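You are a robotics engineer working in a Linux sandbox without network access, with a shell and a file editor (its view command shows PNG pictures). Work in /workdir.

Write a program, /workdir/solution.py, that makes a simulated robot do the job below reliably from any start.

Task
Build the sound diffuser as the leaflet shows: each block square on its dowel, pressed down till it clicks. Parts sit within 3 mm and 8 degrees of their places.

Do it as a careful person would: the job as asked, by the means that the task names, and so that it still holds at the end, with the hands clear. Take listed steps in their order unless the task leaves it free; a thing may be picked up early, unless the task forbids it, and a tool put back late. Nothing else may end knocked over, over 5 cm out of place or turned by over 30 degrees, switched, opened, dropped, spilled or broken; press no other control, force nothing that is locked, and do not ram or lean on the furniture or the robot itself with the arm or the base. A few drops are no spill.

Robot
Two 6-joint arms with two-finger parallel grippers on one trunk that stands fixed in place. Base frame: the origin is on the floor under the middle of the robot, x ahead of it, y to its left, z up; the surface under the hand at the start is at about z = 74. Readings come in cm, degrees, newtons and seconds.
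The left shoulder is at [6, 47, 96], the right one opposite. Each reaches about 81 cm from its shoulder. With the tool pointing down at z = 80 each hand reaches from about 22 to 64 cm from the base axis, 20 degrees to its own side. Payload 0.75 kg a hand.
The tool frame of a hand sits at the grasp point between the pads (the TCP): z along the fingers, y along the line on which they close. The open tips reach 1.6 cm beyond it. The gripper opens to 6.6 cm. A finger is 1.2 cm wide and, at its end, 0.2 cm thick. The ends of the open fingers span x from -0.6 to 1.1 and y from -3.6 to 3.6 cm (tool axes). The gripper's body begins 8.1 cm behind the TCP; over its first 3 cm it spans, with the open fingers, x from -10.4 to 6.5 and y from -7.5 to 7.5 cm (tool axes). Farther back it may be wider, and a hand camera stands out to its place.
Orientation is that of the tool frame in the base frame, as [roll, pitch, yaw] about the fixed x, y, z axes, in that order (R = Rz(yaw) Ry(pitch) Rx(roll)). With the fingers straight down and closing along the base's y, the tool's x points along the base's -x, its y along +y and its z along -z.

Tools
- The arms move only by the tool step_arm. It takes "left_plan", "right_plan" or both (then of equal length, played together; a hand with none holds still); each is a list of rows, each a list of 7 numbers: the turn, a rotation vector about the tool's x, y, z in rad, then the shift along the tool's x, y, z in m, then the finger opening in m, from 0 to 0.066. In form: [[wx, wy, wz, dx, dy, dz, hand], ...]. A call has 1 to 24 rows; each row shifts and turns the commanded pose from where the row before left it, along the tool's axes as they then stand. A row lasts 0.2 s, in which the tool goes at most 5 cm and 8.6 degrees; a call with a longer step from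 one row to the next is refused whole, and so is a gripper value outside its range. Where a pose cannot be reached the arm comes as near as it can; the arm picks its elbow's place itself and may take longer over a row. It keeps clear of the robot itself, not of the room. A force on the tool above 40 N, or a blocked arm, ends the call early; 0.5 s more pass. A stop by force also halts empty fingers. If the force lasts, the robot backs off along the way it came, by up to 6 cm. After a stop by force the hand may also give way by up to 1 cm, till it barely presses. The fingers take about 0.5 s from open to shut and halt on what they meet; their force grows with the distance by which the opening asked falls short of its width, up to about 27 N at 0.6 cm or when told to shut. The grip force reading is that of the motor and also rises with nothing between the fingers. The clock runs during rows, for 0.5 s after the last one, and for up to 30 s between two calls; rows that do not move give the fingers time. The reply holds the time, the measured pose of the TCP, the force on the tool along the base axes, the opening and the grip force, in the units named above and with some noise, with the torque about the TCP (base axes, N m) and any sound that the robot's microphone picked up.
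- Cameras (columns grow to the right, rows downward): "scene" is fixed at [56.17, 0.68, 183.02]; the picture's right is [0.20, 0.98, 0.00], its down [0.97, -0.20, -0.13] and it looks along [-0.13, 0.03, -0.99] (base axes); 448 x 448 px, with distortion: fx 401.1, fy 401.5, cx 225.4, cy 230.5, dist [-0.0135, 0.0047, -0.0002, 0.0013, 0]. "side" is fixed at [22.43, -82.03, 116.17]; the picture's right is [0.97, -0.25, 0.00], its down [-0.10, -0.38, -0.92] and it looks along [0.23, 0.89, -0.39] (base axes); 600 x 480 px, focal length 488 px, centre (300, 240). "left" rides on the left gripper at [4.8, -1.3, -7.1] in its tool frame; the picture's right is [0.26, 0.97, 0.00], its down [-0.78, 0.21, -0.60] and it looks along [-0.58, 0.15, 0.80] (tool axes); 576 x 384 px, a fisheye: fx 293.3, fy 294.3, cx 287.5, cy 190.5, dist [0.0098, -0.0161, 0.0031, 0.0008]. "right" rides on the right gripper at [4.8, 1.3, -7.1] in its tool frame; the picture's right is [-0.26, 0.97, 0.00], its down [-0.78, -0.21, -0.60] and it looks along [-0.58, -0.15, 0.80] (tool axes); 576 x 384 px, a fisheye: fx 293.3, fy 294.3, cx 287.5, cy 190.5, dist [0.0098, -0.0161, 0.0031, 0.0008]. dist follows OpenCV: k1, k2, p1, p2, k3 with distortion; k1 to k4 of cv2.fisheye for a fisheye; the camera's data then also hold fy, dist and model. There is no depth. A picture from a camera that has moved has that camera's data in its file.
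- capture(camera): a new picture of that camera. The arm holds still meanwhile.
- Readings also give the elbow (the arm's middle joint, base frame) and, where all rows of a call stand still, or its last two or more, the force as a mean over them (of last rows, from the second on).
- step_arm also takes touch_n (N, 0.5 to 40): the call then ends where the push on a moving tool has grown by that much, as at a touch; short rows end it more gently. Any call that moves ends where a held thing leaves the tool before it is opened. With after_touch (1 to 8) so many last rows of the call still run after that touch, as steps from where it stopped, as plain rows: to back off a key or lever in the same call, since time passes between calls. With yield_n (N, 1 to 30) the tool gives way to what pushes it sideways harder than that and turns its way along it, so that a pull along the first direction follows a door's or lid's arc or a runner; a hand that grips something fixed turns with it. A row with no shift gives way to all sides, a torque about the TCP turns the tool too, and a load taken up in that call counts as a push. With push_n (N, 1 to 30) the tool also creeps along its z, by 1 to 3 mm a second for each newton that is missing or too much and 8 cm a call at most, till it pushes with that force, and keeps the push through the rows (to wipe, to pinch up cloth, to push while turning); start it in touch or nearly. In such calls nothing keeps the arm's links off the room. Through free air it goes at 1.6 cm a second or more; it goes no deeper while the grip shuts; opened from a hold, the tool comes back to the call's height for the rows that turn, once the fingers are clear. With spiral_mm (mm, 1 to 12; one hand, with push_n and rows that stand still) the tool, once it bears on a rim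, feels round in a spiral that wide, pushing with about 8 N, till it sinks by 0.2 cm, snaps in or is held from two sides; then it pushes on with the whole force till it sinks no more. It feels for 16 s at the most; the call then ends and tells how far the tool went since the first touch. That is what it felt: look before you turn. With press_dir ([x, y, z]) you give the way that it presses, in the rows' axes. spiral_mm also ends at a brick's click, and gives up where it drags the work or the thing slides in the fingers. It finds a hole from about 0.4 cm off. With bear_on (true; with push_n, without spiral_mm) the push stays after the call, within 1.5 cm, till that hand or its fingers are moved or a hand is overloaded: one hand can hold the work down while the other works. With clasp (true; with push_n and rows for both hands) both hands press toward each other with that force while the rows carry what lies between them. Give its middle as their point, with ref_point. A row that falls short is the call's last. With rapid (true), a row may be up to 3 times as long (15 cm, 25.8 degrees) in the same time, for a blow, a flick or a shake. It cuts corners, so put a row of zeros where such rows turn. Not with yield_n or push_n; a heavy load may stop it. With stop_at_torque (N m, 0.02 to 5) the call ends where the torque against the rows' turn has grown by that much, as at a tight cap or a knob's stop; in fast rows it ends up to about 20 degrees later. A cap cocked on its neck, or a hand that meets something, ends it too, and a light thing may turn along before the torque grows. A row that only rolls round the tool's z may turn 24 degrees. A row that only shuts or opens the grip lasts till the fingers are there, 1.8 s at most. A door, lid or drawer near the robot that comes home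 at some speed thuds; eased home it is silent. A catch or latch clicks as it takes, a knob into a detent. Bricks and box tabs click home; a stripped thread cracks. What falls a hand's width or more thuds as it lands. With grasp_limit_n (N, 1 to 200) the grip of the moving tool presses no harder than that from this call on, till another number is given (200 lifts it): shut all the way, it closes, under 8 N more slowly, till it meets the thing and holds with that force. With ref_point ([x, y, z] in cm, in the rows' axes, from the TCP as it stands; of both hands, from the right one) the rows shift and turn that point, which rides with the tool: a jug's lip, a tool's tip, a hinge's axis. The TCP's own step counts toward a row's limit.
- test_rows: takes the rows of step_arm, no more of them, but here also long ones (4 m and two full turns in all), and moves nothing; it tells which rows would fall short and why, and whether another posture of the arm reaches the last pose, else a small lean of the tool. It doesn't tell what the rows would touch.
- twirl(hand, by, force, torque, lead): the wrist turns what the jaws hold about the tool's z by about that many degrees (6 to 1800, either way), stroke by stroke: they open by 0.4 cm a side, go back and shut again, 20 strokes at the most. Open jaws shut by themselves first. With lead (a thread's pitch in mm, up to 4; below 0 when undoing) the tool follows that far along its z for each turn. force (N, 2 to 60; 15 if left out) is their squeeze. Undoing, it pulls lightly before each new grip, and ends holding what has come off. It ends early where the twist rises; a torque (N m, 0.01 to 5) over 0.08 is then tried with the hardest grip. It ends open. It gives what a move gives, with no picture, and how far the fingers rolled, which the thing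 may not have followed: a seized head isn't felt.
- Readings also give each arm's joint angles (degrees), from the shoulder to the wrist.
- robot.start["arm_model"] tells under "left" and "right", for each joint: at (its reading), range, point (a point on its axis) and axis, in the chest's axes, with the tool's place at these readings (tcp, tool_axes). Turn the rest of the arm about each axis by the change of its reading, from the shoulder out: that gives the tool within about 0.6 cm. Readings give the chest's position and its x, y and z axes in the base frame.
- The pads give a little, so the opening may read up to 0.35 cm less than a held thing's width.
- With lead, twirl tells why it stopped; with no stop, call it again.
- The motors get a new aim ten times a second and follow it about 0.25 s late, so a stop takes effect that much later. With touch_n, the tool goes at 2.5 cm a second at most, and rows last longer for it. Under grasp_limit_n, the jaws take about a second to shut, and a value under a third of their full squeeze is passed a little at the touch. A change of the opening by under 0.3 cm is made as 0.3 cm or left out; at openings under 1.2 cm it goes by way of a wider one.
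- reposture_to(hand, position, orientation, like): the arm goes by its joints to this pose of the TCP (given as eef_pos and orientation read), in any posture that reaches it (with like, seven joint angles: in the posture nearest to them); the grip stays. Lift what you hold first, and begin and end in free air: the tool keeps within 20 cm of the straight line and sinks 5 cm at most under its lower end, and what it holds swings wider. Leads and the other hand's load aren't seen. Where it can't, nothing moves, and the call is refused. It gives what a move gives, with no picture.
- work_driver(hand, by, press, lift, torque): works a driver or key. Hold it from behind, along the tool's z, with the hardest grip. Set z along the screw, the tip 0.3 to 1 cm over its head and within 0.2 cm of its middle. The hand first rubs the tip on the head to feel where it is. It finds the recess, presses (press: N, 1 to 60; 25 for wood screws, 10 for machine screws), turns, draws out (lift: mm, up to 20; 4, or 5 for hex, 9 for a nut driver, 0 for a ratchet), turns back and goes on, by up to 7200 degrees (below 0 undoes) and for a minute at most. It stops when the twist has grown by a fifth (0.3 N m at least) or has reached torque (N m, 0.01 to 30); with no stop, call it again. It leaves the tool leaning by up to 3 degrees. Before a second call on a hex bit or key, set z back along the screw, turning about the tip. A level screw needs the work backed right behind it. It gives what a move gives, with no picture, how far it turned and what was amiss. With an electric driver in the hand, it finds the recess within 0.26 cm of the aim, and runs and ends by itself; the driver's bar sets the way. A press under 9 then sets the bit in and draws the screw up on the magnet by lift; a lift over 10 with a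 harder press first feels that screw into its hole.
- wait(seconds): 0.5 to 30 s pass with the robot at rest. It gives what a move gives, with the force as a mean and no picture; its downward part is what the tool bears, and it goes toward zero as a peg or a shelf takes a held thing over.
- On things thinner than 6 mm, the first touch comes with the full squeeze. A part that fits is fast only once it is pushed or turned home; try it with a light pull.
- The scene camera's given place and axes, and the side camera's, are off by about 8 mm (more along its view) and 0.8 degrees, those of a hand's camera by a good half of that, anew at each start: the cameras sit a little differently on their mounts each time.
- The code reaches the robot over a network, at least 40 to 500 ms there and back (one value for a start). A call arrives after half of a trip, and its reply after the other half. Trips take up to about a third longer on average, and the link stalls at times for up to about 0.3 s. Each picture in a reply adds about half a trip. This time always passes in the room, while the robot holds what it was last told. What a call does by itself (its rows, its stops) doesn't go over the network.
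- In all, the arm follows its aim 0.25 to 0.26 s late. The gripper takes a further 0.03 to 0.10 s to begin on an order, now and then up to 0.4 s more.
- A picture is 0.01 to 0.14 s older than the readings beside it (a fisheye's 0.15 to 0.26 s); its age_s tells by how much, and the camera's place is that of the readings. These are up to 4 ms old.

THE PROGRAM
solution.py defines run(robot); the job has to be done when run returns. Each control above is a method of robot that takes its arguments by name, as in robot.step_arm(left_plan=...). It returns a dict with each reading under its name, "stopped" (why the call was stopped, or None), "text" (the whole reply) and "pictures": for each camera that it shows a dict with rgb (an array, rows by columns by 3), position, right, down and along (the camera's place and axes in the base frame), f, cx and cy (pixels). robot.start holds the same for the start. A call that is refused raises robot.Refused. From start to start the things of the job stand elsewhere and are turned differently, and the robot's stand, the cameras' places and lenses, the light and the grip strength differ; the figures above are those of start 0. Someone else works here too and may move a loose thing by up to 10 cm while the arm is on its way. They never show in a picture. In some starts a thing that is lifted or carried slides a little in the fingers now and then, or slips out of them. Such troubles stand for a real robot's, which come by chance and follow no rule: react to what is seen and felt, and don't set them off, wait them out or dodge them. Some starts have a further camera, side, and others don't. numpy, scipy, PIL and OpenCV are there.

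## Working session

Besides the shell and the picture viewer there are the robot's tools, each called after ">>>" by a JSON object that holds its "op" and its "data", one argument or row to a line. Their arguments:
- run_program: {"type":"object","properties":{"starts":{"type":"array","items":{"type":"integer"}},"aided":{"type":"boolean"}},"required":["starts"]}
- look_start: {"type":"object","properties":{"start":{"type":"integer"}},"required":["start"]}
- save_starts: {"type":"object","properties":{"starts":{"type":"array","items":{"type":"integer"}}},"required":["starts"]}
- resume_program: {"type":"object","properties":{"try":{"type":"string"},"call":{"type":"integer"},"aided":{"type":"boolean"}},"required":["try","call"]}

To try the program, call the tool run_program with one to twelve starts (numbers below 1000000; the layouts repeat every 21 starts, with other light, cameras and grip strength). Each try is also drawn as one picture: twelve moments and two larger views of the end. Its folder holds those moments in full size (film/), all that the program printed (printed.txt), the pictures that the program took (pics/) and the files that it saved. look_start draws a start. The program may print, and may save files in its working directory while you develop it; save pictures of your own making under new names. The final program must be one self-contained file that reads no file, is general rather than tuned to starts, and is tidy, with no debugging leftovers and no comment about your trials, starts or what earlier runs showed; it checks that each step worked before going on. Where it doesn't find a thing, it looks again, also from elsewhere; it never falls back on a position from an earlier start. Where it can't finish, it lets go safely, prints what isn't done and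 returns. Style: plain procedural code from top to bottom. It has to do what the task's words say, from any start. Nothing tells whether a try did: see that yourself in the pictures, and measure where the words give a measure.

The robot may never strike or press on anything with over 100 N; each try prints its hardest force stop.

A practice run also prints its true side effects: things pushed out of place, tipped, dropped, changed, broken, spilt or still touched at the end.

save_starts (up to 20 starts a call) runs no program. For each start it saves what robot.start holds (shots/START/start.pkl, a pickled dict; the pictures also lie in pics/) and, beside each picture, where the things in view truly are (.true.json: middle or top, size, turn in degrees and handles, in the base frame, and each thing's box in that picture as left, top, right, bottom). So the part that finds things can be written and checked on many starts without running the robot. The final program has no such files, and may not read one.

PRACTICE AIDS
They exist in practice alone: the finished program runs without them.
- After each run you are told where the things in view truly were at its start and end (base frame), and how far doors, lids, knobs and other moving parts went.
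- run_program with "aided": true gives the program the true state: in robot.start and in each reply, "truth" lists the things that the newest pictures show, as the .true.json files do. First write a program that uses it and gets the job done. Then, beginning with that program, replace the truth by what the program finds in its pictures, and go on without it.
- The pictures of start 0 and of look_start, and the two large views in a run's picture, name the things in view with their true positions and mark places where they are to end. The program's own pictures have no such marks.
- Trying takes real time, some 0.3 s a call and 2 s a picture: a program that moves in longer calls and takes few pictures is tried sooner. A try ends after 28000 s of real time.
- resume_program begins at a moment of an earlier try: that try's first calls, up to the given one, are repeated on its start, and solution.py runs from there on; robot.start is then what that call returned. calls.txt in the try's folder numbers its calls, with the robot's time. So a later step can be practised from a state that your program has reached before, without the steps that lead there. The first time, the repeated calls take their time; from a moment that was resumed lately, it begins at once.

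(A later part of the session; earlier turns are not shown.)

```bash
cd /workdir && cat src/i_job.py
```

```text
# ---------------------------------------------------------------- looking round

# Places of the left hand (x, y, heading), mirrored for the right one: for waiting, and for the first look round.
PARKING = ((26, 50, 0), (19, 27, -57), (16, 68, 64))
TOUR = ((38, 38, -60), (44, 20, -70), (36, 6, -10), (35, 20, 35))


def park_pose(world, arm):
    """A place beside the work at which the arm hides least of the table from the scene camera."""
    side, pic = np.sign(arm["shoulder"][1]), world["robot"].start["pictures"]["scene"]
    table = np.stack(np.meshgrid(np.arange(28, 70, 3), np.arange(-36, 48, 3), [TABLE]), -1).reshape(-1, 3)
    poses, hidden = [pointing([x, y * side, TABLE + 31], heading * side * RAD) for x, y, heading in PARKING], []
    for T in poses:
        view = {"pic": pic, "rig": world["scene"]["T"], "mount": np.eye(4), "mask": np.zeros_like(pic["rgb"][..., 0])}
        for hull in arm_hulls(arm, inverse(arm, T)):
            hide(view, hull, 3)
        hidden.append(1 - in_sight(view, pixels(view, table)).mean() + 0.03 * len(hidden))
    return poses[np.argmin(hidden)]


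def park(world):
    """Take the busy arm out of the way; with a block in its hand it stays over the table."""
    arm = world["busy"]
    if arm and arm["held"]:
        travel(world, arm, pointing([33, 34 * np.sign(arm["shoulder"][1]), TABLE + 22]), 0)
    elif arm:
        travel(world, arm, arm["park"], 0)
        world["busy"] = None


def employ(world, arm):
    """Only one arm at a time is over the table."""
    if world["busy"] is not arm:
        park(world)
    world["busy"] = arm


def swing(arm, T):
    """A move high over the near part of the table, where nothing stands that tall."""
    for _ in range(3):
        try:
            return follow(arm, paced(arm, [arm["q"], joints_for(arm, T)], 4.0), 1)
        except Setback:
            get_in_step(arm)


def first_survey(world):
    """Find the things, and each arm's and camera's errors, from the scene camera and a tour of each hand."""
    robot, views = world["robot"], []
    for arm in world["arms"]:
        arm["park"] = park_pose(world, arm)
        swing(arm, arm["park"])
    look(world, world["scene"])
    for arm in world["arms"]:
        side, shots = np.sign(arm["shoulder"][1]), []
        for x, y, heading in TOUR:
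            swing(arm, pointing([x, y * side, TABLE + 20], heading * side * RAD))
            shots.append((robot.capture(camera=arm["name"])["pictures"][arm["name"]], arm["q"], arm["sense"]))
        arm["mount"] = find_mount([shot[0] for shot in shots], arm["nominal_mount"], WIDE_OPEN)
        for pic, arm["q"], arm["sense"] in shots:
            arm["way"] = 1.0
            views.append(digest(world, arm, pic)["view"])
        swing(arm, arm["park"])
    world["leaflet"] = find_leaflet(views + [look(world, world["scene"])["view"]])
    return True


def look_at(world, points, normals):
    """Look at these points with a hand's camera; if no hand gets a sight of them, with the scene camera."""
    arm, T = choose_viewpoint(world, np.array(points), np.array(normals))
    if arm:
        employ(world, arm)
        travel(world, arm, T)
    return look(world, arm or world["scene"])


def likely_place(result, thing):
    """Where a lost thing may be: at a patch of its colour that a view leaves unexplained, or where it was last."""
    eye, last = eye_of(result["view"]), thing["T"][:3, 3]
    ways = [patch.mean(0) for patch in stray_patches(result["view"], result["model"], thing["kind"], True)[0]]
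    places = [eye + way * (TABLE + 3 - eye[2]) / way[2] for way in ways]
    nearest = min(places, key=lambda place: np.linalg.norm(place - last), default=last)
    return nearest if np.linalg.norm(nearest - last) < 25 else last


def seek(world):
    """Look for the lost things: with the scene camera, then with the hands, at likely places and all over."""
    say('  SEEK', [t['kind'] for t in lost(world)])  #dbg
    park(world)
    overview = look(world, world["scene"])
    table = np.stack(np.meshgrid(np.arange(28, 76, 4), np.arange(-44, 58, 4), [TABLE + 2]), -1).reshape(-1, 3)
    for k in range(10):
        if not lost(world) or not len(table):
            break
        points, normal = table, EZ
        places = [likely_place(overview, thing) for thing in lost(world) if thing["T"] is not None]
        if places and k < 4:
            points = places[k % len(places)] * [1, 1, 0] + [0, 0, TABLE + 4] + CORNERS * [2 + k, 2 + k, 2]
            normal = unit(EZ + 0.5 * min(k, 1) * rz(np.array(2.1 * k))[0])
        view = look_at(world, points, np.tile(normal, (len(points), 1)))["view"]
        table = table[~in_sight(view, pixels(view, table), 30) | (np.linalg.norm(table - eye_of(view), axis=1) > 38)]
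    for thing in lost(world):
        thing["sought"] = True


def make_sure_of_board(world):
    """The bare cell tells which way round the board lies."""
    board = world["board"]
    for _ in range(4):
        if board["state"] == "lost":
            raise Setback("the board is not found")
        if len(on_board(world)) > 1 or board["bare"][0] - board["bare"][1:].max() > 3:
            return
        look_at(world, [apply(board["T"], dowel_foot((r, c)) + EZ) for r in (1, 2) for c in (1, 2)], [EZ] * 4)


def make_sure_of_holes(world, kind):
    """Look at the ends of the loose blocks of a kind till it is clear where their holes are."""
    for _ in range(5):
        unsure = [block for block in loose(world, kind) if block["hole"] * block["sure"] < 0.9]
        if not unsure:
            return
        faces = [end_face(block, end) for block in unsure for end in (-1, 1)]
        faces = [face for face in faces if face[2, 2] > -0.5]
        say('  holes', [(t['T'][:3, 3], t['hole']) for t in unsure])  #dbg
        look_at(world, [face[:3, 3] for face in faces], [face[:3, 2] for face in faces])


# ---------------------------------------------------------------- taking, turning and seating blocks

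# Offsets for further tries where a block stays on top of something: along and across the pads.
NUDGES = 0.13 * np.array([[0, 0], [0, 0], [1, 0], [-1, 0], [0, 1], [0, -1]])


def drawn_back(T, block):
    """The tool pose T, drawn up between its open fingers till their tips clear the block."""
    way = unit(EZ - T[2, 1] * T[:3, 1])
    return shifted(T, way * (max((corners(block) @ way).max() - T[:3, 3] @ way + 1.7, 0) + 1.5))


def pick(world, arm, block, grip, opening, askew=False):
    employ(world, arm)
    arm["opening"], planned = opening, block["T"]
    travel(world, arm, drawn_back(block["T"] @ grip, block))
    for _ in range(3):
        stir(world, [block], 0.25, 4)
        look(world, arm)
        moved = gap(planned, block["T"])
        if block["state"] != "loose" or np.linalg.norm(moved[:3]) > 2.5 or np.linalg.norm(moved[3:]) > 0.4:
            raise Setback("the %s block is not as it was" % block["kind"])
        miss = gap(true_pose(arm), drawn_back(block["T"] @ grip, block))
        say('    hover miss', deg(miss), 'moved', deg(moved))  #dbg
        if np.linalg.norm(miss[:2]) < 0.5 and np.linalg.norm(miss[3:]) < 4 * RAD:
            break
        glide(arm, drawn_back(block["T"] @ grip, block), 1.0, 1)
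    glide(arm, block["T"] @ grip, 1.0)
    if gap(true_pose(arm), block["T"] @ grip)[2] < -0.7:
        world["failed"].append(block["T"] @ grip)
        raise Setback("the fingers met something")
    say('    grip miss', deg(gap(true_pose(arm), block['T'] @ grip)), arm['force'])  #dbg
    span = 2 * block["half"][abs(grip[:3, 1]).argmax()]
    set_fingers(arm, span - SQUEEZE)
    send(arm, [arm["aim"]])
    if not span - 0.55 < arm["width"] < span + (1.8 if askew else 0.35):
        world["failed"].append(block["T"] @ grip)
        raise Setback("the fingers did not close on the block")
    block.update(state="held", hold=inv(true_pose(arm)) @ block["T"], seen=True, askew=askew, span=span)
    arm["held"] = block
    glide(arm, raised(true_pose(arm), 3.0), 1.0, 1)
    look_with_block(world, arm)


def slipped(arm):
    return arm["held"] and arm["width"] < arm["held"]["span"] - 0.7


def look_with_block(world, arm):
    before = arm["held"]["hold"]  #dbg
    look(world, arm)
    say('    hold change', deg(gap(before, arm['held']['hold'])), arm['held']['seen'], world['views'][-1]['held'][:3], 'width', arm['width'])  #dbg
    if slipped(arm):
        raise Setback("the block has slipped out")


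def held_pose(arm):
    return true_pose(arm) @ arm["held"]["hold"]


def bring(arm, T, pace=0.7, rest=0, learn=True):
    glide(arm, T @ inv(arm["held"]["hold"]), pace, rest, learn)


def let_go(arm):
    block, arm["held"] = arm["held"], None
    set_fingers(arm, WIDE_OPEN if block["askew"] else OPEN)
    glide(arm, drawn_back(true_pose(arm), block), 1.0, 1, False)


def set_down(world, arm, T):
    block = arm["held"]
    travel(world, arm, raised(T, 2.0) @ inv(block["hold"]))
    look_with_block(world, arm)
    if clearances([heights(world, 0.2)], T, outline(dict(block, T=np.eye(4))))[0] < -0.7:
        raise Setback("the place is not free any more")
    bring(arm, raised(T, 0.5))
    bring(arm, raised(T, -0.05), 0.4, 0, False)
    say('    set down miss', deg(gap(held_pose(arm), T)), arm['force'])  #dbg
    doubt = on_level(0.8, 15) if block["askew"] else on_level(0.3, 4)
    put(world, block, shifted(T, (held_pose(arm) - T)[:3, 3] * [1, 1, 0]), doubt)
    block.update(level=True, sure=True)
    let_go(arm)
    look(world, arm)


def foot_miss(arm, seat):
    """From the seat to where the held block's lower end is."""
    foot = -EZ * arm["held"]["half"][2]
    return apply(held_pose(arm), foot) - apply(seat, foot)


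def sink(arm, seat, aside, height):
    """Lower the held block's foot to this height over its seat in small steps; tells whether nothing held it up."""
    start, droops = foot_miss(arm, seat)[2], [arm["droop"]]
    for z in np.linspace(start, height, int(abs(start - height) / 0.32) + 2)[1:]:
        droops.append(arm["droop"])
        bring(arm, shifted(seat, aside + z * EZ))
        if foot_miss(arm, seat)[2] > z + 0.42:
            arm["droop"] = droops[-2]
            bring(arm, shifted(seat, aside + z * EZ), learn=False)
        if foot_miss(arm, seat)[2] > z + 0.42:
            return False
    return True


def look_at_seat(world, arm, cell):
    before = seat_pose(world["board"], cell)
    look_with_block(world, arm)
    if world["board"]["state"] == "lost" or np.linalg.norm(gap(before, seat_pose(world["board"], cell))[:3]) > 2:
        raise Setback("the board has moved")


def line_up(world, arm, cell, yaw, aside, level):
    """Hold the block just over a level, at an offset from its seat, as exactly as the camera and the joints allow."""
    for looks in range(3):
        seat = seat_pose(world["board"], cell, yaw)
        if looks or foot_miss(arm, seat)[2] > level + 2:
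            bring(arm, shifted(seat, aside + EZ * (level + (1.1 if level == DOWEL_HEIGHT else 1.5))), 0.7, 1)
        if foot_miss(arm, seat)[2] > level + 0.8:
            sink(arm, seat, aside, level + 0.65)
        read = foot_miss(arm, seat) - aside  #dbg
        look_at_seat(world, arm, cell)
        miss = foot_miss(arm, seat_pose(world["board"], cell, yaw)) - aside
        say('    line up', level, aside * 10, 'read', read * 10, 'seen', miss * 10, 'turn', deg(gap(held_pose(arm), seat))[3:], arm['force'])  #dbg
        if arm["held"]["seen"] and np.linalg.norm(miss[:2]) < 0.16 + 0.04 * looks:
            return
    if not arm["held"]["seen"]:
        raise Setback("the held block cannot be made out")


def lower_onto_dowel(world, arm, cell, yaw):
    """Take the block down past each neighbour's top and onto the dowel; tells whether it went."""
    round_it = neighbours(world, cell)
    stalls = {level: 0 for level in [DOWEL_HEIGHT] + [length for _, length in round_it]}
    for _ in range(16):
        ahead = [level for level in stalls if level < foot_miss(arm, seat_pose(world["board"], cell, yaw))[2] + 0.25]
        if not ahead or stalls[max(ahead)] == len(NUDGES):
            return not ahead
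        level = max(ahead)
        away = sum((np.r_[step, 0] * (0.14 if length == level else 0.07) / np.abs(step).sum() ** 2
                    for step, length in round_it if length >= level > DOWEL_HEIGHT), np.zeros(3))
        across = true_pose(arm)[:3, 1] * [1, 1, 0]
        nudge = NUDGES[stalls[level]] @ [np.cross(EZ, across), across]
        aside = nudge - world["board"]["T"][:3, :3] @ away.clip(-0.15, 0.15)
        line_up(world, arm, cell, yaw, aside, level)
        seat = seat_pose(world["board"], cell, yaw)
        passed = sink(arm, seat, aside, level - 0.7)
        say('    level', level, 'foot', foot_miss(arm, seat) * 10, arm['force'], passed, stalls[level])  #dbg
        for newtons in (6, 9) if level == DOWEL_HEIGHT and not passed else ():
            if foot_miss(arm, seat)[2] > level - 0.35:
                bear_down(arm, newtons)
                say('    coax', newtons, foot_miss(arm, seat) * 10, arm['force'])  #dbg
        if foot_miss(arm, seat)[2] > level - 0.35:
            stalls[level] += 1
            bring(arm, shifted(seat, foot_miss(arm, seat) + 1.0 * EZ), 0.7, 1, False)
    return False


def press(arm, forces):
    """Press straight down, harder and harder, till there is a click."""
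    for newtons in forces:
        if arm["clicks"]:
            break
        bear_down(arm, newtons)
        say('    press', newtons, 'z %.2f' % true_pose(arm)[2, 3], arm['force'], arm['clicks'])  #dbg
    ease_off(arm)


def seat_block(world, arm, cell, T):
    block, board = arm["held"], world["board"]
    yaw = np.round(rotvec(board["T"][:3, :3].T @ T[:3, :3])[2] / (np.pi / 2)) * np.pi / 2
    entry = entry_height(world, cell)
    travel(world, arm, raised(T, entry) @ inv(block["hold"]))
    look_at_seat(world, arm, cell)
    bring(arm, raised(seat_pose(board, cell, yaw), entry), 0.7, 1)
    arm["clicks"] = 0
    went_on = lower_onto_dowel(world, arm, cell, yaw)
    if went_on:
        bring(arm, raised(seat_pose(board, cell, yaw), -0.1), 0.4, 0, False)
        press(arm, (8, 14, 20))
    if went_on and not arm["clicks"]:
        send(arm, [arm["aim"]])
        look_at_seat(world, arm, cell)
        went_on = foot_miss(arm, seat_pose(board, cell, yaw))[2] < 0.9
        say('    no click', foot_miss(arm, seat_pose(board, cell, yaw)) * 10)  #dbg
    if not went_on:
        world["failed"].append(T @ inv(block["hold"]))
        raise Setback("the block does not go onto its dowel")
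    put_on_board(world, block, cell, seat_pose(board, cell, yaw))
    block["home"] = arm["clicks"] > 0
    let_go(arm)
    stir(world, on_board(world), 0.1, 0.7)
    look(world, arm)


def press_home(world, block):
    """Press a block that is on its dowel down with the shut fingertips."""
    T = fingertip_poses(apply(block["T"], EZ * block["half"][2]))
    maps = height_maps(world, block)
    cost = np.array([pose_costs(world, arm, T, maps, 2.0, 0.5, 0.0) + 0.2 * (arm is not world["busy"])
                     for arm in world["arms"]])
    if not np.isfinite(cost.min()):
        raise Setback("no way to press the block")
    hand, k = np.unravel_index(cost.argmin(), cost.shape)
    arm, touch = world["arms"][hand], inv(block["T"]) @ T[k]
    employ(world, arm)
    arm["opening"] = OPEN
    travel(world, arm, raised(T[k], 2.2))
    look(world, arm)
    if block["state"] != "seated":
        raise Setback("the board has moved")
    set_fingers(arm, 0.0)
    glide(arm, raised(block["T"] @ touch, 1.2), 0.7)
    glide(arm, raised(block["T"] @ touch, -0.1), 0.4, 0, False)
    arm["clicks"], block["pressed"] = 0, block["pressed"] + 1
    try:
        press(arm, (12, 20, 26, 31, 35))
    finally:
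        block["home"] = arm["clicks"] > 0
    glide(arm, raised(true_pose(arm), 2.5), 1.0, 0, False)
    set_fingers(arm, OPEN)


# ---------------------------------------------------------------- the job

# So many steps in a row may pass without a further block getting home.
PATIENCE = 24


def next_cell(world, kind=None):
    """The leaflet's order, lowest blocks first; among equals the cell that is hardest to reach."""
    taken = [thing["cell"] for thing in world["things"]]
    free = [cell for cell in CELLS if cell not in taken and kind in (None, PLAN[cell[0]][cell[1]])]
    return min(free, default=None, key=lambda cell: (
        LENGTH[PLAN[cell[0]][cell[1]]],
        -min(np.linalg.norm(seat_pose(world["board"], cell)[:3, 3] - arm["shoulder"]) for arm in world["arms"])))


def loose(world, kind=None):
    return [t for t in known(world) if not t["cell"] and t["kind"] in ((kind,) if kind else LENGTH)]


def note_fallen_onto_dowels(world):
    """A block that slipped right over its dowel only needs pressing."""
    for block in loose(world):
        cell = min(CELLS, key=lambda cell: np.linalg.norm(gap(seat_pose(world["board"], cell), block["T"])[:2]))
        seat = seat_pose(world["board"], cell)
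        off = abs(gap(seat, named_like(block["T"], seat)))
        if PLAN[cell[0]][cell[1]] == block["kind"] and (off < [0.35, 0.35, 0.7, 0.1, 0.1, 0.1]).all() \
                and cell not in [thing["cell"] for thing in world["things"]]:
            put_on_board(world, block, cell, seat)


def fetch(world, blocks, must_move):
    """Take up that one of these blocks of a kind which gets to its cell most easily; tells whether one was taken."""
    cell, clear = next_cell(world, blocks[0]["kind"]), [block for block in blocks if block["hole"] >= 0.5]
    for leeway in (0.0, 1.0) if clear else ():
        plan = make_plan(world, cell, leeway, blocks[0] if must_move else None)
        (cost, arm, grip), block = min(((choose_grip(world, plan, b, leeway), b) for b in clear), key=lambda e: e[0][0])
        say('  FETCH', cell, block['kind'], block['T'][:3, 3], block['T'][:3, 2], 'cost %.1f' % cost, arm['name'], 'grip', grip[:3, 3], grip[:3, 2], grip[:3, 0], 'onward %.1f' % plan['onward'].min(), 'clock', DBG.get('clock'))  #dbg
        if np.isfinite(cost):
            pick(world, arm, block, grip, OPEN - 0.7 * leeway)
            return True
    for block in blocks if must_move or not clear or np.isfinite(plan["onward"].min()) else ():
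        cost, arm, grip, opening = choose_rough_grip(world, block)
        say('  HAUL', block['T'][:3, 3], block['T'][:3, 2], 'cost %.1f' % cost, arm and (arm['name'], 'grip', grip[:3, 3], grip[:3, 2], grip[:3, 1], opening))  #dbg
        if np.isfinite(cost):
            pick(world, arm, block, grip, opening, True)
            return True
    return False


def shove(world, block):
    """Push a block that cannot be gripped where it is; tells whether there is a way to."""
    cost, arm, T, stroke = choose_shove(world, block)
    say('  SHOVE', block['kind'], block['T'][:3, 3], 'cost %.1f' % cost, stroke)  #dbg
    if not np.isfinite(cost):
        return False
    employ(world, arm)
    arm["opening"], touch = OPEN, inv(block["T"]) @ T
    travel(world, arm, raised(T, corners(block)[:, 2].max() - T[2, 3] + 3.5))
    look(world, arm)
    if block["state"] != "loose" or np.linalg.norm(gap(T, block["T"] @ touch)[:3]) > 1.5:
        raise Setback("the %s block is not as it was" % block["kind"])
    set_fingers(arm, 0.0)
    glide(arm, block["T"] @ touch, 1.0)
    block.update(state="lost", sought=False, T=shifted(block["T"], stroke - SHOVE_GAP * unit(stroke)))
    world["views"] = []
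    glide(arm, shifted(true_pose(arm), stroke), 0.5, 0, False)
    glide(arm, shifted(true_pose(arm), 3 * EZ - unit(stroke)), 1.0, 0, False)
    set_fingers(arm, OPEN)
    return True


def take_next(world):
    """Take a block that has fallen on or against something, else one for the next cell, else one that is in the way."""
    cell, board = next_cell(world), world["board"]
    kind, site = PLAN[cell[0]][cell[1]], dict(board, half=board["half"] + [0.5, 0.5, 15])
    make_sure_of_holes(world, kind)
    wanted = loose(world, kind)
    fallen = [b for b in loose(world) if not b["level"] and b["kind"] == kind or collides(b, [site])]
    fallen.sort(key=lambda block: -block["T"][2, 3])
    if any(fetch(world, [block], True) for block in fallen) or wanted and fetch(world, wanted, False):
        return
    spots = [dict(block, half=block["half"] + 3.5) for block in wanted + fallen]
    spots.append(dict(board, T=seat_pose(board, cell), half=np.full(3, 10.0)))
    in_the_way = [b for b in loose(world) if collides(b, [spot for spot in spots if spot["T"] is not b["T"]])]
    world["rng"].shuffle(in_the_way)
    if wanted and any(fetch(world, [b], True) for b in in_the_way) or any(shove(world, b) for b in fallen + wanted):
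        return
    for thing in lost(world):
        thing["sought"] = False
    raise Setback("no %s block can be taken" % kind)


def next_step(world):
    """Do the next piece of the job; tells whether any was left."""
    arm = holder(world)
    if arm and world["board"]["state"] != "lost":
        cell = next_cell(world, arm["held"]["kind"])
        T, is_seat = choose_station(world, arm, cell, cell == next_cell(world))
        if is_seat:
            seat_block(world, arm, cell, T)
        else:
            set_down(world, arm, T)
        return True
    look(world, world["scene"])
    if any(not thing["sought"] for thing in lost(world)) or world["board"]["state"] == "lost":
        seek(world)
    make_sure_of_board(world)
    if arm:
        return True
    note_fallen_onto_dowels(world)
    unclicked = [block for block in on_board(world)[1:] if not block["home"] and block["pressed"] < 2]
    if unclicked:
        press_home(world, unclicked[0])
    elif next_cell(world):
        take_next(world)
    return bool(unclicked or next_cell(world))


def recover(world):
    """After a setback: note a lost block, free the fingers and draw the hand up."""
    arm = world["busy"]
    if arm is None:
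        return
    if not arm["in_step"]:
        get_in_step(arm)
    if slipped(arm):
        last = frame(None, np.minimum(held_pose(arm)[:3, 3], [99, 99, TABLE + 9]))
        arm["held"].update(state="lost", T=last, hole=0.0, sought=False)
        arm["held"], world["views"] = None, []
    if not arm["held"]:
        set_fingers(arm, OPEN)
    maps, here = [heights(world, 1.0)], true_pose(arm)
    lifts = np.arange(0.0, 13.0)
    poses = raised(here, lifts)
    usable = room(arm, joints_for(arm, poses, arm["q"])) > -3
    clear = clearances(maps, poses, carried_points(arm))[0] > 1.5
    lift = lifts[usable & clear][0] if (usable & clear).any() else lifts[usable].max(initial=0)
    if lift:
        glide(arm, raised(here, lift), 1.0, 0, False)


def put_away(world):
    arm = holder(world)
    if arm:
        set_down(world, arm, choose_station(world, arm, next_cell(world, arm["held"]["kind"]), False)[0])


def lay_down(world):
    """Lower a block for which there is no proper place onto whatever is under it, and let go."""
    arm = holder(world)
    if arm:
        height = clearances([heights(world, 0.2)], true_pose(arm), carried_points(arm))[0]
        glide(arm, raised(true_pose(arm), 0.2 - height), 1.0, 0, False)
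        put(world, arm["held"], held_pose(arm), spread(1.0, 8))
        let_go(arm)


def attempt(step, world):
    """A step's result; None after a setback, from which the arm then recovers."""
    for action in (step, recover, recover):
        try:
            result = action(world)
            return result if action is step else None
        except (Setback, world["robot"].Refused, ValueError, cv2.error) as trouble:
            world["trouble"] = str(trouble)
            if not isinstance(trouble, Setback): say('EXCEPTION', __import__('traceback').format_exc())  #dbg
            say('SETBACK', trouble, DBG.get('clock'))  #dbg
            DBG['setbacks'] = DBG.get('setbacks', 0) + 1  #dbg
    return None


def blocks_home(world):
    return [thing["cell"] for thing in world["things"] if thing["home"]]


def run(robot):
    world = make_world(robot)
    DBG['world'] = world  #dbg
    surveyed = any(attempt(first_survey, world) for _ in range(3))
    fruitless = 0
    while surveyed and fruitless < PATIENCE:
        before = len(blocks_home(world))
        if attempt(next_step, world) is False:
            break
        fruitless = 0 if len(blocks_home(world)) > before else fruitless + 1
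    for step in (put_away, put_away, lay_down, park, park, park):
        attempt(step, world)
    look(world, world["scene"])  #dbg
    missing = [cell for cell in CELLS if cell not in blocks_home(world)]
    for row, column in missing:
        print("not done: the %s block in row %d, column %d" % (PLAN[row][column], row + 1, column + 1))
    print("last setback: %s" % world["trouble"] if missing else "all blocks have clicked home")
    print("setbacks", DBG.get('setbacks'), "clock", DBG["clock"], "looks", DBG.get("n"), "home", len(blocks_home(world)))  #dbg
```

```bash
cd /workdir && cat src/g_map.py src/e_motion.py
```

```text
# ---------------------------------------------------------------- the map (a Kalman filter)

GRID_STEP = 0.25
GRID = np.stack(np.meshgrid(np.arange(10, 92, GRID_STEP), np.arange(-76, 76, GRID_STEP), indexing="ij"), -1)


def make_world(robot):
    """A thing's state is "lost", "loose", "held" or "seated"; a lost one keeps the place where it was last."""
    arms = [take_arm(robot, hand) for hand in HANDS]
    things = [make_board(None)] + [make_block(PLAN[r][c], None) for r, c in CELLS]
    scene = {"name": "scene", "T": camera_pose(robot.start["pictures"]["scene"])}
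    parts = [spread(0.9, 0.9)] + [np.diag(FLAWS ** 2)] * 2 + [np.zeros((6, 6))] * len(things)
    parts[0][:3, :3] += 6 * np.outer(scene["T"][:3, 2], scene["T"][:3, 2])
    first = 0
    for owner, part in zip([scene] + arms + things, parts):
        owner["slot"] = slice(first, first + len(part))
        first += len(part)
    for number, thing in enumerate(things):
        thing.update(number=number, state="lost", hole=0.0, cell=None, bare=np.zeros(4), sought=False, askew=False,
                     home=False, pressed=0, sure=True)
    return {"robot": robot, "arms": arms, "scene": scene, "board": things[0], "things": things, "leaflet": None,
            "busy": None, "failed": [], "views": [], "cov": block_diag(*parts), "ground": np.zeros(GRID.shape[:2]),
            "trouble": None, "rng": np.random.default_rng(0)}


def known(world):
    return [thing for thing in world["things"] if thing["state"] in ("loose", "seated")]


def lost(world):
    return [thing for thing in world["things"] if thing["state"] == "lost"]


def on_board(world):
    return [world["board"]] + [thing for thing in world["things"] if thing["cell"]]


def put(world, thing, T, cov):
    """Enter a thing at a new place, about which nothing else tells."""
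    thing["T"], thing["state"] = T, "seated" if thing["cell"] else "loose"
    world["cov"][thing["slot"]] = world["cov"][:, thing["slot"]] = 0
    world["cov"][thing["slot"], thing["slot"]] = cov


def stir(world, group, shift, turn):
    """Allow for these things having moved as one."""
    lever = np.zeros((len(world["cov"]), 6))
    for thing in group:
        lever[thing["slot"]] = carried(group[0], thing)
    world["cov"] += lever @ (on_level(shift, turn) if group[0]["level"] else spread(shift, turn)) @ lever.T


def put_on_board(world, block, cell, T):
    board, cov = world["board"], world["cov"]
    block.update(cell=cell, level=True, sure=True)
    put(world, block, T, 0)
    cov[block["slot"]] = carried(board, block) @ cov[board["slot"]]
    cov[:, block["slot"]] = cov[:, board["slot"]] @ carried(board, block).T
    cov[block["slot"], block["slot"]] += on_level(0.05, 2)


def age_arm(world, arm):
    """Forget the part of the arm's error that held only near its earlier posture."""
    keep, rest = np.exp(-arm["way"] / (25 * RAD) - 0.03), slice(arm["slot"].stop - 6, arm["slot"].stop)
    world["cov"][rest] *= keep
    world["cov"][:, rest] *= keep
    world["cov"][rest, rest] += (1 - keep ** 2) * np.diag(FLAWS[30:] ** 2)
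    world["cov"][arm["slot"], arm["slot"]] += np.diag(FLAWS ** 2) * 1e-4 * min(arm["way"], 1)
    arm["flaws"], arm["way"] = np.r_[arm["flaws"][:30], keep * arm["flaws"][30:]], 0.0


def arm_hulls(arm, q):
    """Groups of points whose hulls cover the arm."""
    elbow, wrist, T = links(arm, q + joint_error(arm, q, arm["flaws"]))
    return [np.r_[a + 4.5 * CORNERS, b + 4.5 * CORNERS] for a, b in ((arm["shoulder"], elbow), (elbow, wrist))] \
        + [apply(T, hand_points(WIDE_OPEN))]


def steady_grey(source, pic, cam):
    """A camera's colour cast stays the same; only the brightness of the table changes a little."""
    source.setdefault("greys", []).append(table_tone(pic, cam))
    usual = np.median(source["greys"], 0)
    source["grey"] = usual  #dbg
    return usual + np.clip(source["greys"][-1] - usual, -0.2, 0.2) * [1, 0, 0]


def open_view(world, source, pic):
    """The view of a picture as the map expects it, and how its rig's pose depends on the filter's state."""
    if source["name"] == "scene":
        view = make_view(pic, source["T"], np.eye(4), steady_grey(source, pic, source["T"]))
        for arm in world["arms"]:
            for hull in arm_hulls(arm, arm["q"]):
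                hide(view, hull, 7)
        return view, np.eye(6)
    note_pose(source, camera_pose(pic) @ inv(source["nominal_mount"]))
    age_arm(world, source)
    rig = true_pose(source)
    grey = steady_grey(source, pic, rig @ source["mount"])
    slope = [gap(rig, true_pose(source, None, source["flaws"] + d)) / 1e-5 for d in 1e-5 * np.eye(len(FLAWS))]
    return make_view(pic, rig, source["mount"], grey, source["width"]), np.array(slope).T


def scenery(world):
    return [world["leaflet"]] if world["leaflet"] else []


def match(world, source, view, slope, start):
    """Fit the known things and the rig to a view without changing the map."""
    things = known(world)
    A = np.zeros((6 + 6 * len(things), len(world["cov"])))
    A[:6, source["slot"]] = slope
    for k, thing in enumerate(things):
        A[6 + 6 * k:12 + 6 * k, thing["slot"]] = np.eye(6)
    prior = A @ world["cov"] @ A.T + block_diag(spread(0.01, 0.03), *[spread(0.015, 0.1)] * len(things))
    view, model = dict(view), [dict(thing) for thing in things] + scenery(world)
    if not things:
        return {"view": view, "model": model, "wrong": [], "right": [], "vague": [], "sharp": []}
    if start is None and np.trace(prior[:3, :3]) + 600 * np.trace(prior[3:6, 3:6]) > 0.4 and source["name"] != "scene":
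        start = rough_rig(view, model, 1.5 * prior[:6, :6])
    reaches = (4, 3, 2, 2) if source["name"] == "scene" else (12, 8, 5, 3, 2, 2)
    pull, told, edges = fit(view, model, list(range(len(things))), prior, reaches, start)
    own, other = colour_tally(view, model, index_map(view, model)).T
    stray, few = (15, 3) if source["name"] == "scene" else (50, 5)
    sought, found = edges.T
    wrong = (other > 0.25 * own + stray) & (found < 0.85 * sought + 3) | (found < 0.4 * sought - few)
    right = ~wrong & (own > 12) & (found > 0.5 * sought + 1)
    view['tally'] = (things, edges, own, other)  #dbg
    vague = ~wrong & (found < 0.75 * sought - 2)
    sharp = (sought > 30) & (found > 0.8 * sought)
    result = {"view": view, "model": model, "A": A, "prior": prior, "pull": pull, "told": told}
    for name, verdict in (("wrong", wrong), ("right", right), ("vague", vague), ("sharp", sharp)):
        result[name] = [thing["number"] for thing, holds in zip(things, verdict) if holds]
    return result


def commit(world, result):
    """Take a match into the map."""
    gain, told = world["cov"] @ result["A"].T, result["told"]
    change = gain @ result["pull"]
    cov = world["cov"] - gain @ np.linalg.solve(np.eye(len(told)) + told @ result["prior"], told) @ gain.T
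    world["cov"] = (cov + cov.T) / 2
    for arm in world["arms"]:
        arm["flaws"] = arm["flaws"] + change[arm["slot"]]
    for thing in [world["scene"]] + world["things"]:
        if thing["T"] is not None:
            thing["T"] = nudged(thing["T"], change[thing["slot"]])


def find_lost(world, view, model):
    """Enter those lost things that the view shows; tells whether there were any."""
    board, near, any_found = world["board"], view["pic"].get("model") == "fisheye", False
    if board["state"] == "lost":
        group = on_board(world)
        T = find_board(view, model, group)
        if T is not None:
            offsets = [np.eye(4)] + [inv(board["T"]) @ block["T"] for block in group[1:]]
            board["bare"] = board["bare"] * (len(group) > 1)
            for thing, offset in zip(group, offsets):
                put(world, thing, T @ offset, on_level(0.05, 2))
            stir(world, group, 2.5, 6)
            model, any_found = model + [dict(thing) for thing in group], True
    for kind in LENGTH:
        while True:
            missing = [thing for thing in lost(world) if thing["kind"] == kind and not thing["cell"]]
            moved = any(block["T"] is not None for block in missing)
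            found = find_block(world["views"] + [view], model, kind, moved and near) if missing else None
            if found is None:
                break
            block = min(missing, key=lambda t: 30 if t["T"] is None else np.linalg.norm((t["T"] - found["T"])[:3, 3]))
            T = found["T"] if block["T"] is None else named_like(found["T"], block["T"])
            as_before = block["T"] is not None and (abs(gap(block["T"], T)) < [1.5, 1.5, 1.5, 0.5, 0.5, 0.5]).all()
            block.update(hole=block["hole"] * as_before, level=found["level"], sure=block["T"] is None)
            put(world, block, T, on_level(2.5, 10) if block["level"] else spread(1.0, 8))
            model, any_found = model + [dict(block)], True
    return any_found


def read_details(world, source, result):
    """Gather what a fitted view tells about holes, the board's bare cell and free ground."""
    view, model, board = result["view"], result["model"], world["board"]
    for thing, fitted in zip(known(world), model):
        if thing["number"] not in result["right"] or thing["cell"]:
            continue
        if thing is board:
            board["bare"] = board["bare"] + dowel_evidence(view, model, fitted) * (len(on_board(world)) == 1)
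            turns = int(board["bare"].argmax())
            board["T"], board["bare"] = board["T"] @ QUARTERS[turns], np.roll(board["bare"], -turns)
        elif source["name"] != "scene":
            thing["sure"] |= thing["number"] in result["sharp"]
            thing["hole"] = min(thing["hole"] + hole_evidence(view, model, fitted), 2.5)
            if thing["hole"] < 0:
                thing["T"], thing["hole"] = thing["T"] @ frame(ry(np.pi)), -thing["hole"]
    uv = pixels(view, np.dstack([GRID, np.full(GRID.shape[:2], TABLE)])[::2, ::2])
    plain = (view["kinds"][..., 0] > 0.5) & (abs(view["light"] + 0.15) < 0.5)
    hidden = cv2.dilate(np.uint8(index_map(view, model) >= 0), np.ones((5, 5)))
    near = np.linalg.norm(GRID[::2, ::2] - eye_of(view)[:2], axis=-1) < 1.6 * (eye_of(view)[2] - TABLE)
    seen = in_sight(view, uv) & near & (sample(hidden, uv / view["step"]) == 0)
    vote = (seen * (2 * sample(np.float32(plain), uv) - 1.1)).repeat(2, 0).repeat(2, 1)
    world["ground"] = np.clip(world["ground"] + vote, -3, 3)
    for thing in known(world):
        cv2.fillConvexPoly(world["ground"], footprint(thing, 2.5), 3)


def footprint(body, margin):
    """The grid cells round a body as seen from above."""
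    P = corners(dict(body, half=body["half"] + margin))
    return cv2.convexHull(np.int32(((P[:, :2] - GRID[0, 0]) / GRID_STEP).round()[:, ::-1]))


def held_by_colour(world, view, block, hold):
    """The held block's pose, slid and turned between the pads, at which it covers most of its colour."""
    sums, pivot = row_sums(view, 2 * own_colour(view, block["kind"]) - 1), view["rig"] @ frame(None, PAD)
    offset, tries = frame(None, -PAD) @ hold, world["rng"].normal(size=(800, 3)) * [0.8, 0.8, 0.3]
    return best_cover([(view, sums, offset, block["half"])], tries, np.array([0.3, 0.3, 0.1]),
                      lambda t: pivot @ frames(ry(t[:, 2]), t[:, [0, 2, 1]] * [1, 0, 1]))[0] @ offset


def fit_held(world, arm, view):
    """Find how the held block sits in the fingers, and mask it; tells whether it is there."""
    block, rig = arm["held"], view["rig"]
    hold = block["hold"]
    if block["askew"]:
        hide(view, outline(dict(block, T=rig @ hold, half=block["half"] + 0.7)), 4)
        view['held'] = (0, 0, 0, None)  #dbg
        return False
    across = hold[:3, np.abs(hold[1, :3]).argmax()]
    hold = frame(rot(np.cross(across * np.sign(across[1]), EY)) @ hold[:3, :3], hold[:3, 3] * [1, 0, 1])
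    axes = block_diag(rig[:3, :3], rig[:3, :3])
    best, others = (0.5, None), [dict(thing) for thing in known(world)]
    # The guesses: as before, slid down, anywhere (None), and at last not quite flat on the pads.
    for slide, skipped, play in ((0, 3, 1), (0, 0, 1), (0.7, 0, 1), (1.4, 0, 1), (None, 0, 1), (0, 0, 5)):
        prior = axes @ spread([0.25, 0.04 * play, 0.25], [0.6 * play, 3, 0.6 * play]) @ axes.T
        prior = block_diag(np.zeros((6, 6)), prior)
        start = rig @ hold if slide is not None else held_by_colour(world, view, block, hold)
        model = others + [dict(block, T=shifted(start, -(slide or 0) * rig[:3, :3] @ (rig[2, :3] * [1, 0, 1])))]
        sought, found = fit(view, model, [len(others)], prior, (14, 10, 7, 4, 3, 2, 2)[skipped:])[2][-1]
        own, other = colour_tally(view, model, index_map(view, model))[-1]
        say('        held', slide, skipped, sought, found, own, other)  #dbg
        support = found / (sought + 10) - 0.3 * min(other / (own + 1), 1)
        if support > best[0]:
            best = (support + 0.03, inv(rig) @ model[-1]["T"])
            view['held'] = ((sought, found), own, other, view.get('edges'))  #dbg
        if support > 0.78:
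            break
    view.setdefault('held', ((sought, found), own, other, view.get('edges')))  #dbg
    if best[1] is not None:
        block["hold"] = best[1]
    hide(view, outline(dict(block, T=rig @ block["hold"])), 4)
    return best[1] is not None


def digest(world, source, pic):
    """Correct the map by a picture; things that are not where it has them are sought anew."""
    snapshot(world, source, pic)  #dbg
    view, slope = open_view(world, source, pic)
    if world["leaflet"] is None:
        world["leaflet"] = find_leaflet([view])
    if source.get("held"):
        source["held"]["seen"] = fit_held(world, source, view)
    for thing in known(world):
        stir(world, on_board(world) if thing is world["board"] else [thing], 0.015, 0.08)
    result = match(world, source, view, slope, None)
    group = {thing["number"] for thing in on_board(world)}
    if len(set(result["wrong"]) - group) > max(2, len(result["right"])) and source["name"] != "scene":
        say('      RIG DOUBT', len(result['wrong']), len(result['right']))  #dbg
        world["cov"][source["slot"], source["slot"]] += 0.3 * np.diag(FLAWS ** 2)
        result = match(world, source, view, slope, None)
    gone, vague = set(result["wrong"]) - group, set(result["vague"]) - group
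    if len(group & set(result["wrong"])) > len(group & set(result["right"])):
        gone |= group
    if source["name"] != "scene":
        gone |= {number for number in vague if not world["things"][number]["sure"]}
    if result['wrong']: say('      WRONG', [(t['kind'], t['cell'], t['T'][:3, 3], e, o, x) for t, e, o, x in zip(*result['view']['tally']) if t['number'] in result['wrong']])  #dbg
    for number in gone:
        world["things"][number].update(state="lost", sought=False)
        if world["things"][number]["sure"]:
            world["views"] = []
    for number in vague:
        stir(world, [world["things"][number]], 0.4, 8)
    if gone or vague:
        result = match(world, source, view, slope, None)
    if find_lost(world, result["view"], result["model"]):
        result = match(world, source, view, slope, result["view"]["rig"])
    if "pull" in result:
        commit(world, result)
    read_details(world, source, result)
    world["views"] = world["views"][-2:] + [result["view"]]
    report(world, source, result)  #dbg
    return result


def look(world, source):
    reply = world["robot"].capture(camera=source["name"])
    DBG['truth'] = reply.get('truth')  #dbg
    return digest(world, source, reply["pictures"][source["name"]])


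# ---------------------------------------------------------------- moving an arm

STIFFNESS = np.array([100, 255, 400, 60, 120, 50.0])
FRICTION = np.array([0.18, 1.22, 0.41, 0.18, 0.22, 0.30]) * RAD
DROOP = np.array([0.05, 0.60, -0.20, 0.0, 0.20, 0.05]) * RAD
WIDE_OPEN = 6.6


class Setback(Exception):
    """A step did not work out; the job goes on from a new look at things."""


def take_arm(robot, hand):
    arm = learn_arm(robot.start, hand)
    T = read_pose(robot.start, hand)
    arm.update(robot=robot, aim=T, q=inverse(arm, T), sense=np.zeros(6), flaws=np.zeros(len(FLAWS)),
               friction=FRICTION, droop=DROOP, opening=WIDE_OPEN, width=WIDE_OPEN, held=None, clicks=0, way=0.0,
               in_step=True, nominal_mount=inv(T) @ camera_pose(robot.start["pictures"][hand]))
    arm["mount"] = arm["nominal_mount"]
    return arm


def note_pose(arm, T):
    q = inverse(arm, T)
    arm["sense"] = np.clip(arm["sense"] + (q - arm["q"]) / (0.3 * RAD), -1, 1)
    arm["way"] += np.abs(q - arm["q"]).max()
    arm["q"] = q


def note_reply(arm, reply):
    hand = arm["name"]
    note_pose(arm, read_pose(reply, hand))
    arm["width"] = reply[hand + "_opening"]
    arm["force"] = np.array(reply[hand + "_contact_force"])  #dbg
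    heard = [text for text in reply["text"].split("\n") if text.startswith("heard")]
    arm["clicks"] += any("snap" in text or "click" in text for text in heard)
    DBG['clock'] = reply['clock']  #dbg
    if heard: say('      %s' % heard)  #dbg


def send(arm, poses):
    """Command these tool poses, a row each or more where they lie too far apart."""
    rows = []
    for goal in poses:
        first, way = arm["aim"], gap(arm["aim"], goal)
        n = int(max(np.linalg.norm(way[:3]) / 4.8, np.linalg.norm(way[3:]) / (8.3 * RAD))) + 1
        for k in range(1, n + 1):
            pose = nudged(first, way * k / n)
            step = inv(arm["aim"]) @ pose
            rows.append(np.r_[rotvec(step[:3, :3]), step[:3, 3] / 100, min(arm["opening"] / 100, 0.066)].tolist())
            arm["aim"] = pose
    for k in range(0, len(rows), 24):
        reply = arm["robot"].step_arm(**{arm["name"] + "_plan": rows[k:k + 24]})
        note_reply(arm, reply)
        if reply["stopped"] or "out of reach" in reply["text"]:
            say('      STOP', [x for x in reply['text'].split('\n') if not x.startswith(('left_', 'right_', 'chest'))])  #dbg
            arm["aim"], arm["in_step"] = read_pose(reply, arm["name"]), False
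            raise Setback("the %s arm was stopped" % arm["name"])


def follow(arm, path, rest=0, learn=True):
    """Take the joints along a path, each aimed past its friction on the side to which it goes."""
    path = np.array(path)
    side = np.clip(np.diff(np.r_[[arm["q"]], path], axis=0) / (0.01 * RAD), -1, 1)
    side *= np.clip(np.abs(path - arm["q"]).max(0) / (0.05 * RAD), 0, 1)
    moved = np.abs(path[-1] - (path[-3] if len(path) > 2 else arm["q"])) > 0.1 * RAD
    aims = list(forward(arm, path - arm["droop"] + arm["friction"] * side))
    send(arm, aims + aims[-1:] * rest)
    dump(what='follow', hand=arm['name'], goal=path[-1], q=arm['q'], side=side[-1], moved=moved, droop=arm['droop'], friction=arm['friction'], learn=learn, n=len(path))  #dbg
    if learn:
        miss = np.clip(arm["q"] - path[-1], -0.8 * RAD, 0.8 * RAD) * moved
        arm["droop"] = DROOP + np.clip(arm["droop"] + 0.45 * miss - DROOP, -1.5 * RAD, 1.5 * RAD)
        arm["friction"] = np.clip(arm["friction"] - 0.08 * miss * side[-1], 0.5 * FRICTION, 1.6 * FRICTION)


def paced(arm, stops, pace):
    """Rows along straight lines through these postures, slower at the two ends."""
    stops = np.array(stops)
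    share = np.linspace(0, len(stops) - 1, 40 * (len(stops) - 1) + 1)
    dense = np.stack([np.interp(share, np.arange(len(stops)), c) for c in stops.T], 1)
    T = forward(arm, dense)
    shift = np.linalg.norm(np.diff(T[:, :3, 3], axis=0), axis=1)
    turn = np.linalg.norm(np.diff(T[:, :3, :3], axis=0), axis=(1, 2)) / np.sqrt(2)
    cost = np.max([shift / pace, turn / (7.5 * RAD), np.abs(np.diff(dense, axis=0)).max(1) / (9 * RAD)], 0)
    cost = np.r_[0, np.cumsum(cost + 1e-9)]
    n = int(cost[-1] + 0.6) + 2
    speed = np.minimum(1, np.minimum((np.arange(n) + 1) * 0.5, (n - np.arange(n)) ** 2 * 0.2))
    return np.stack([np.interp(np.cumsum(speed) / speed.sum() * cost[-1], cost, c) for c in dense.T], 1)


def line(arm, A, B, spacing=1.0):
    """Postures along the straight way from the true pose A to B, without the first."""
    way = gap(A, B)
    n = int(max(np.linalg.norm(way[:3]) / spacing, np.linalg.norm(way[3:]) / (4 * RAD))) + 1
    return np.array([joints_for(arm, nudged(A, way * k / n)) for k in range(1, n + 1)])


def glide(arm, T, pace=1.0, rest=0, learn=True):
    path = line(arm, true_pose(arm), T, pace)
    if room(arm, path).min() < -4:
        raise Setback("a pose is out of the %s arm's reach" % arm["name"])
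    if pace > 0.7:
        before = path[-2] if len(path) > 1 else arm["q"]
        path = np.r_[path[:-1], [0.3 * before + 0.7 * path[-1]], path[-1:]]
    follow(arm, path, rest, learn)


def set_fingers(arm, opening):
    arm["opening"] = opening
    send(arm, [arm["aim"]])


def bear_down(arm, newtons):
    """From where the tool bears on something, aim the soft joints so that it presses straight down."""
    lever = -jacobian(arm, arm["q"])[2] / 100
    aim = arm["q"] - arm["droop"] + newtons * lever / STIFFNESS + arm["friction"] * np.clip(lever * 20, -1, 1)
    now = inverse(arm, arm["aim"])
    send(arm, forward(arm, np.array([(now + aim) / 2, aim, aim])))


def ease_off(arm):
    send(arm, [forward(arm, arm["q"] - arm["droop"])] * 2)


def get_in_step(arm):
    """After a stop, give the robot a whole pose again, so that the rows start from a known one."""
    T = forward(arm, arm["q"] - arm["droop"])
    angles = Rotation.from_matrix(T[:3, :3]).as_euler("xyz", degrees=True)
    try:
        reply = arm["robot"].reposture_to(hand=arm["name"], position=T[:3, 3].tolist(), orientation=angles.tolist(),
                                          like=np.insert(arm["q"] / RAD, 2, 0).tolist())
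    except arm["robot"].Refused:
        return
    note_reply(arm, reply)
    arm["aim"], arm["in_step"] = read_pose(reply, arm["name"]) if reply["stopped"] else T, not reply["stopped"]
```

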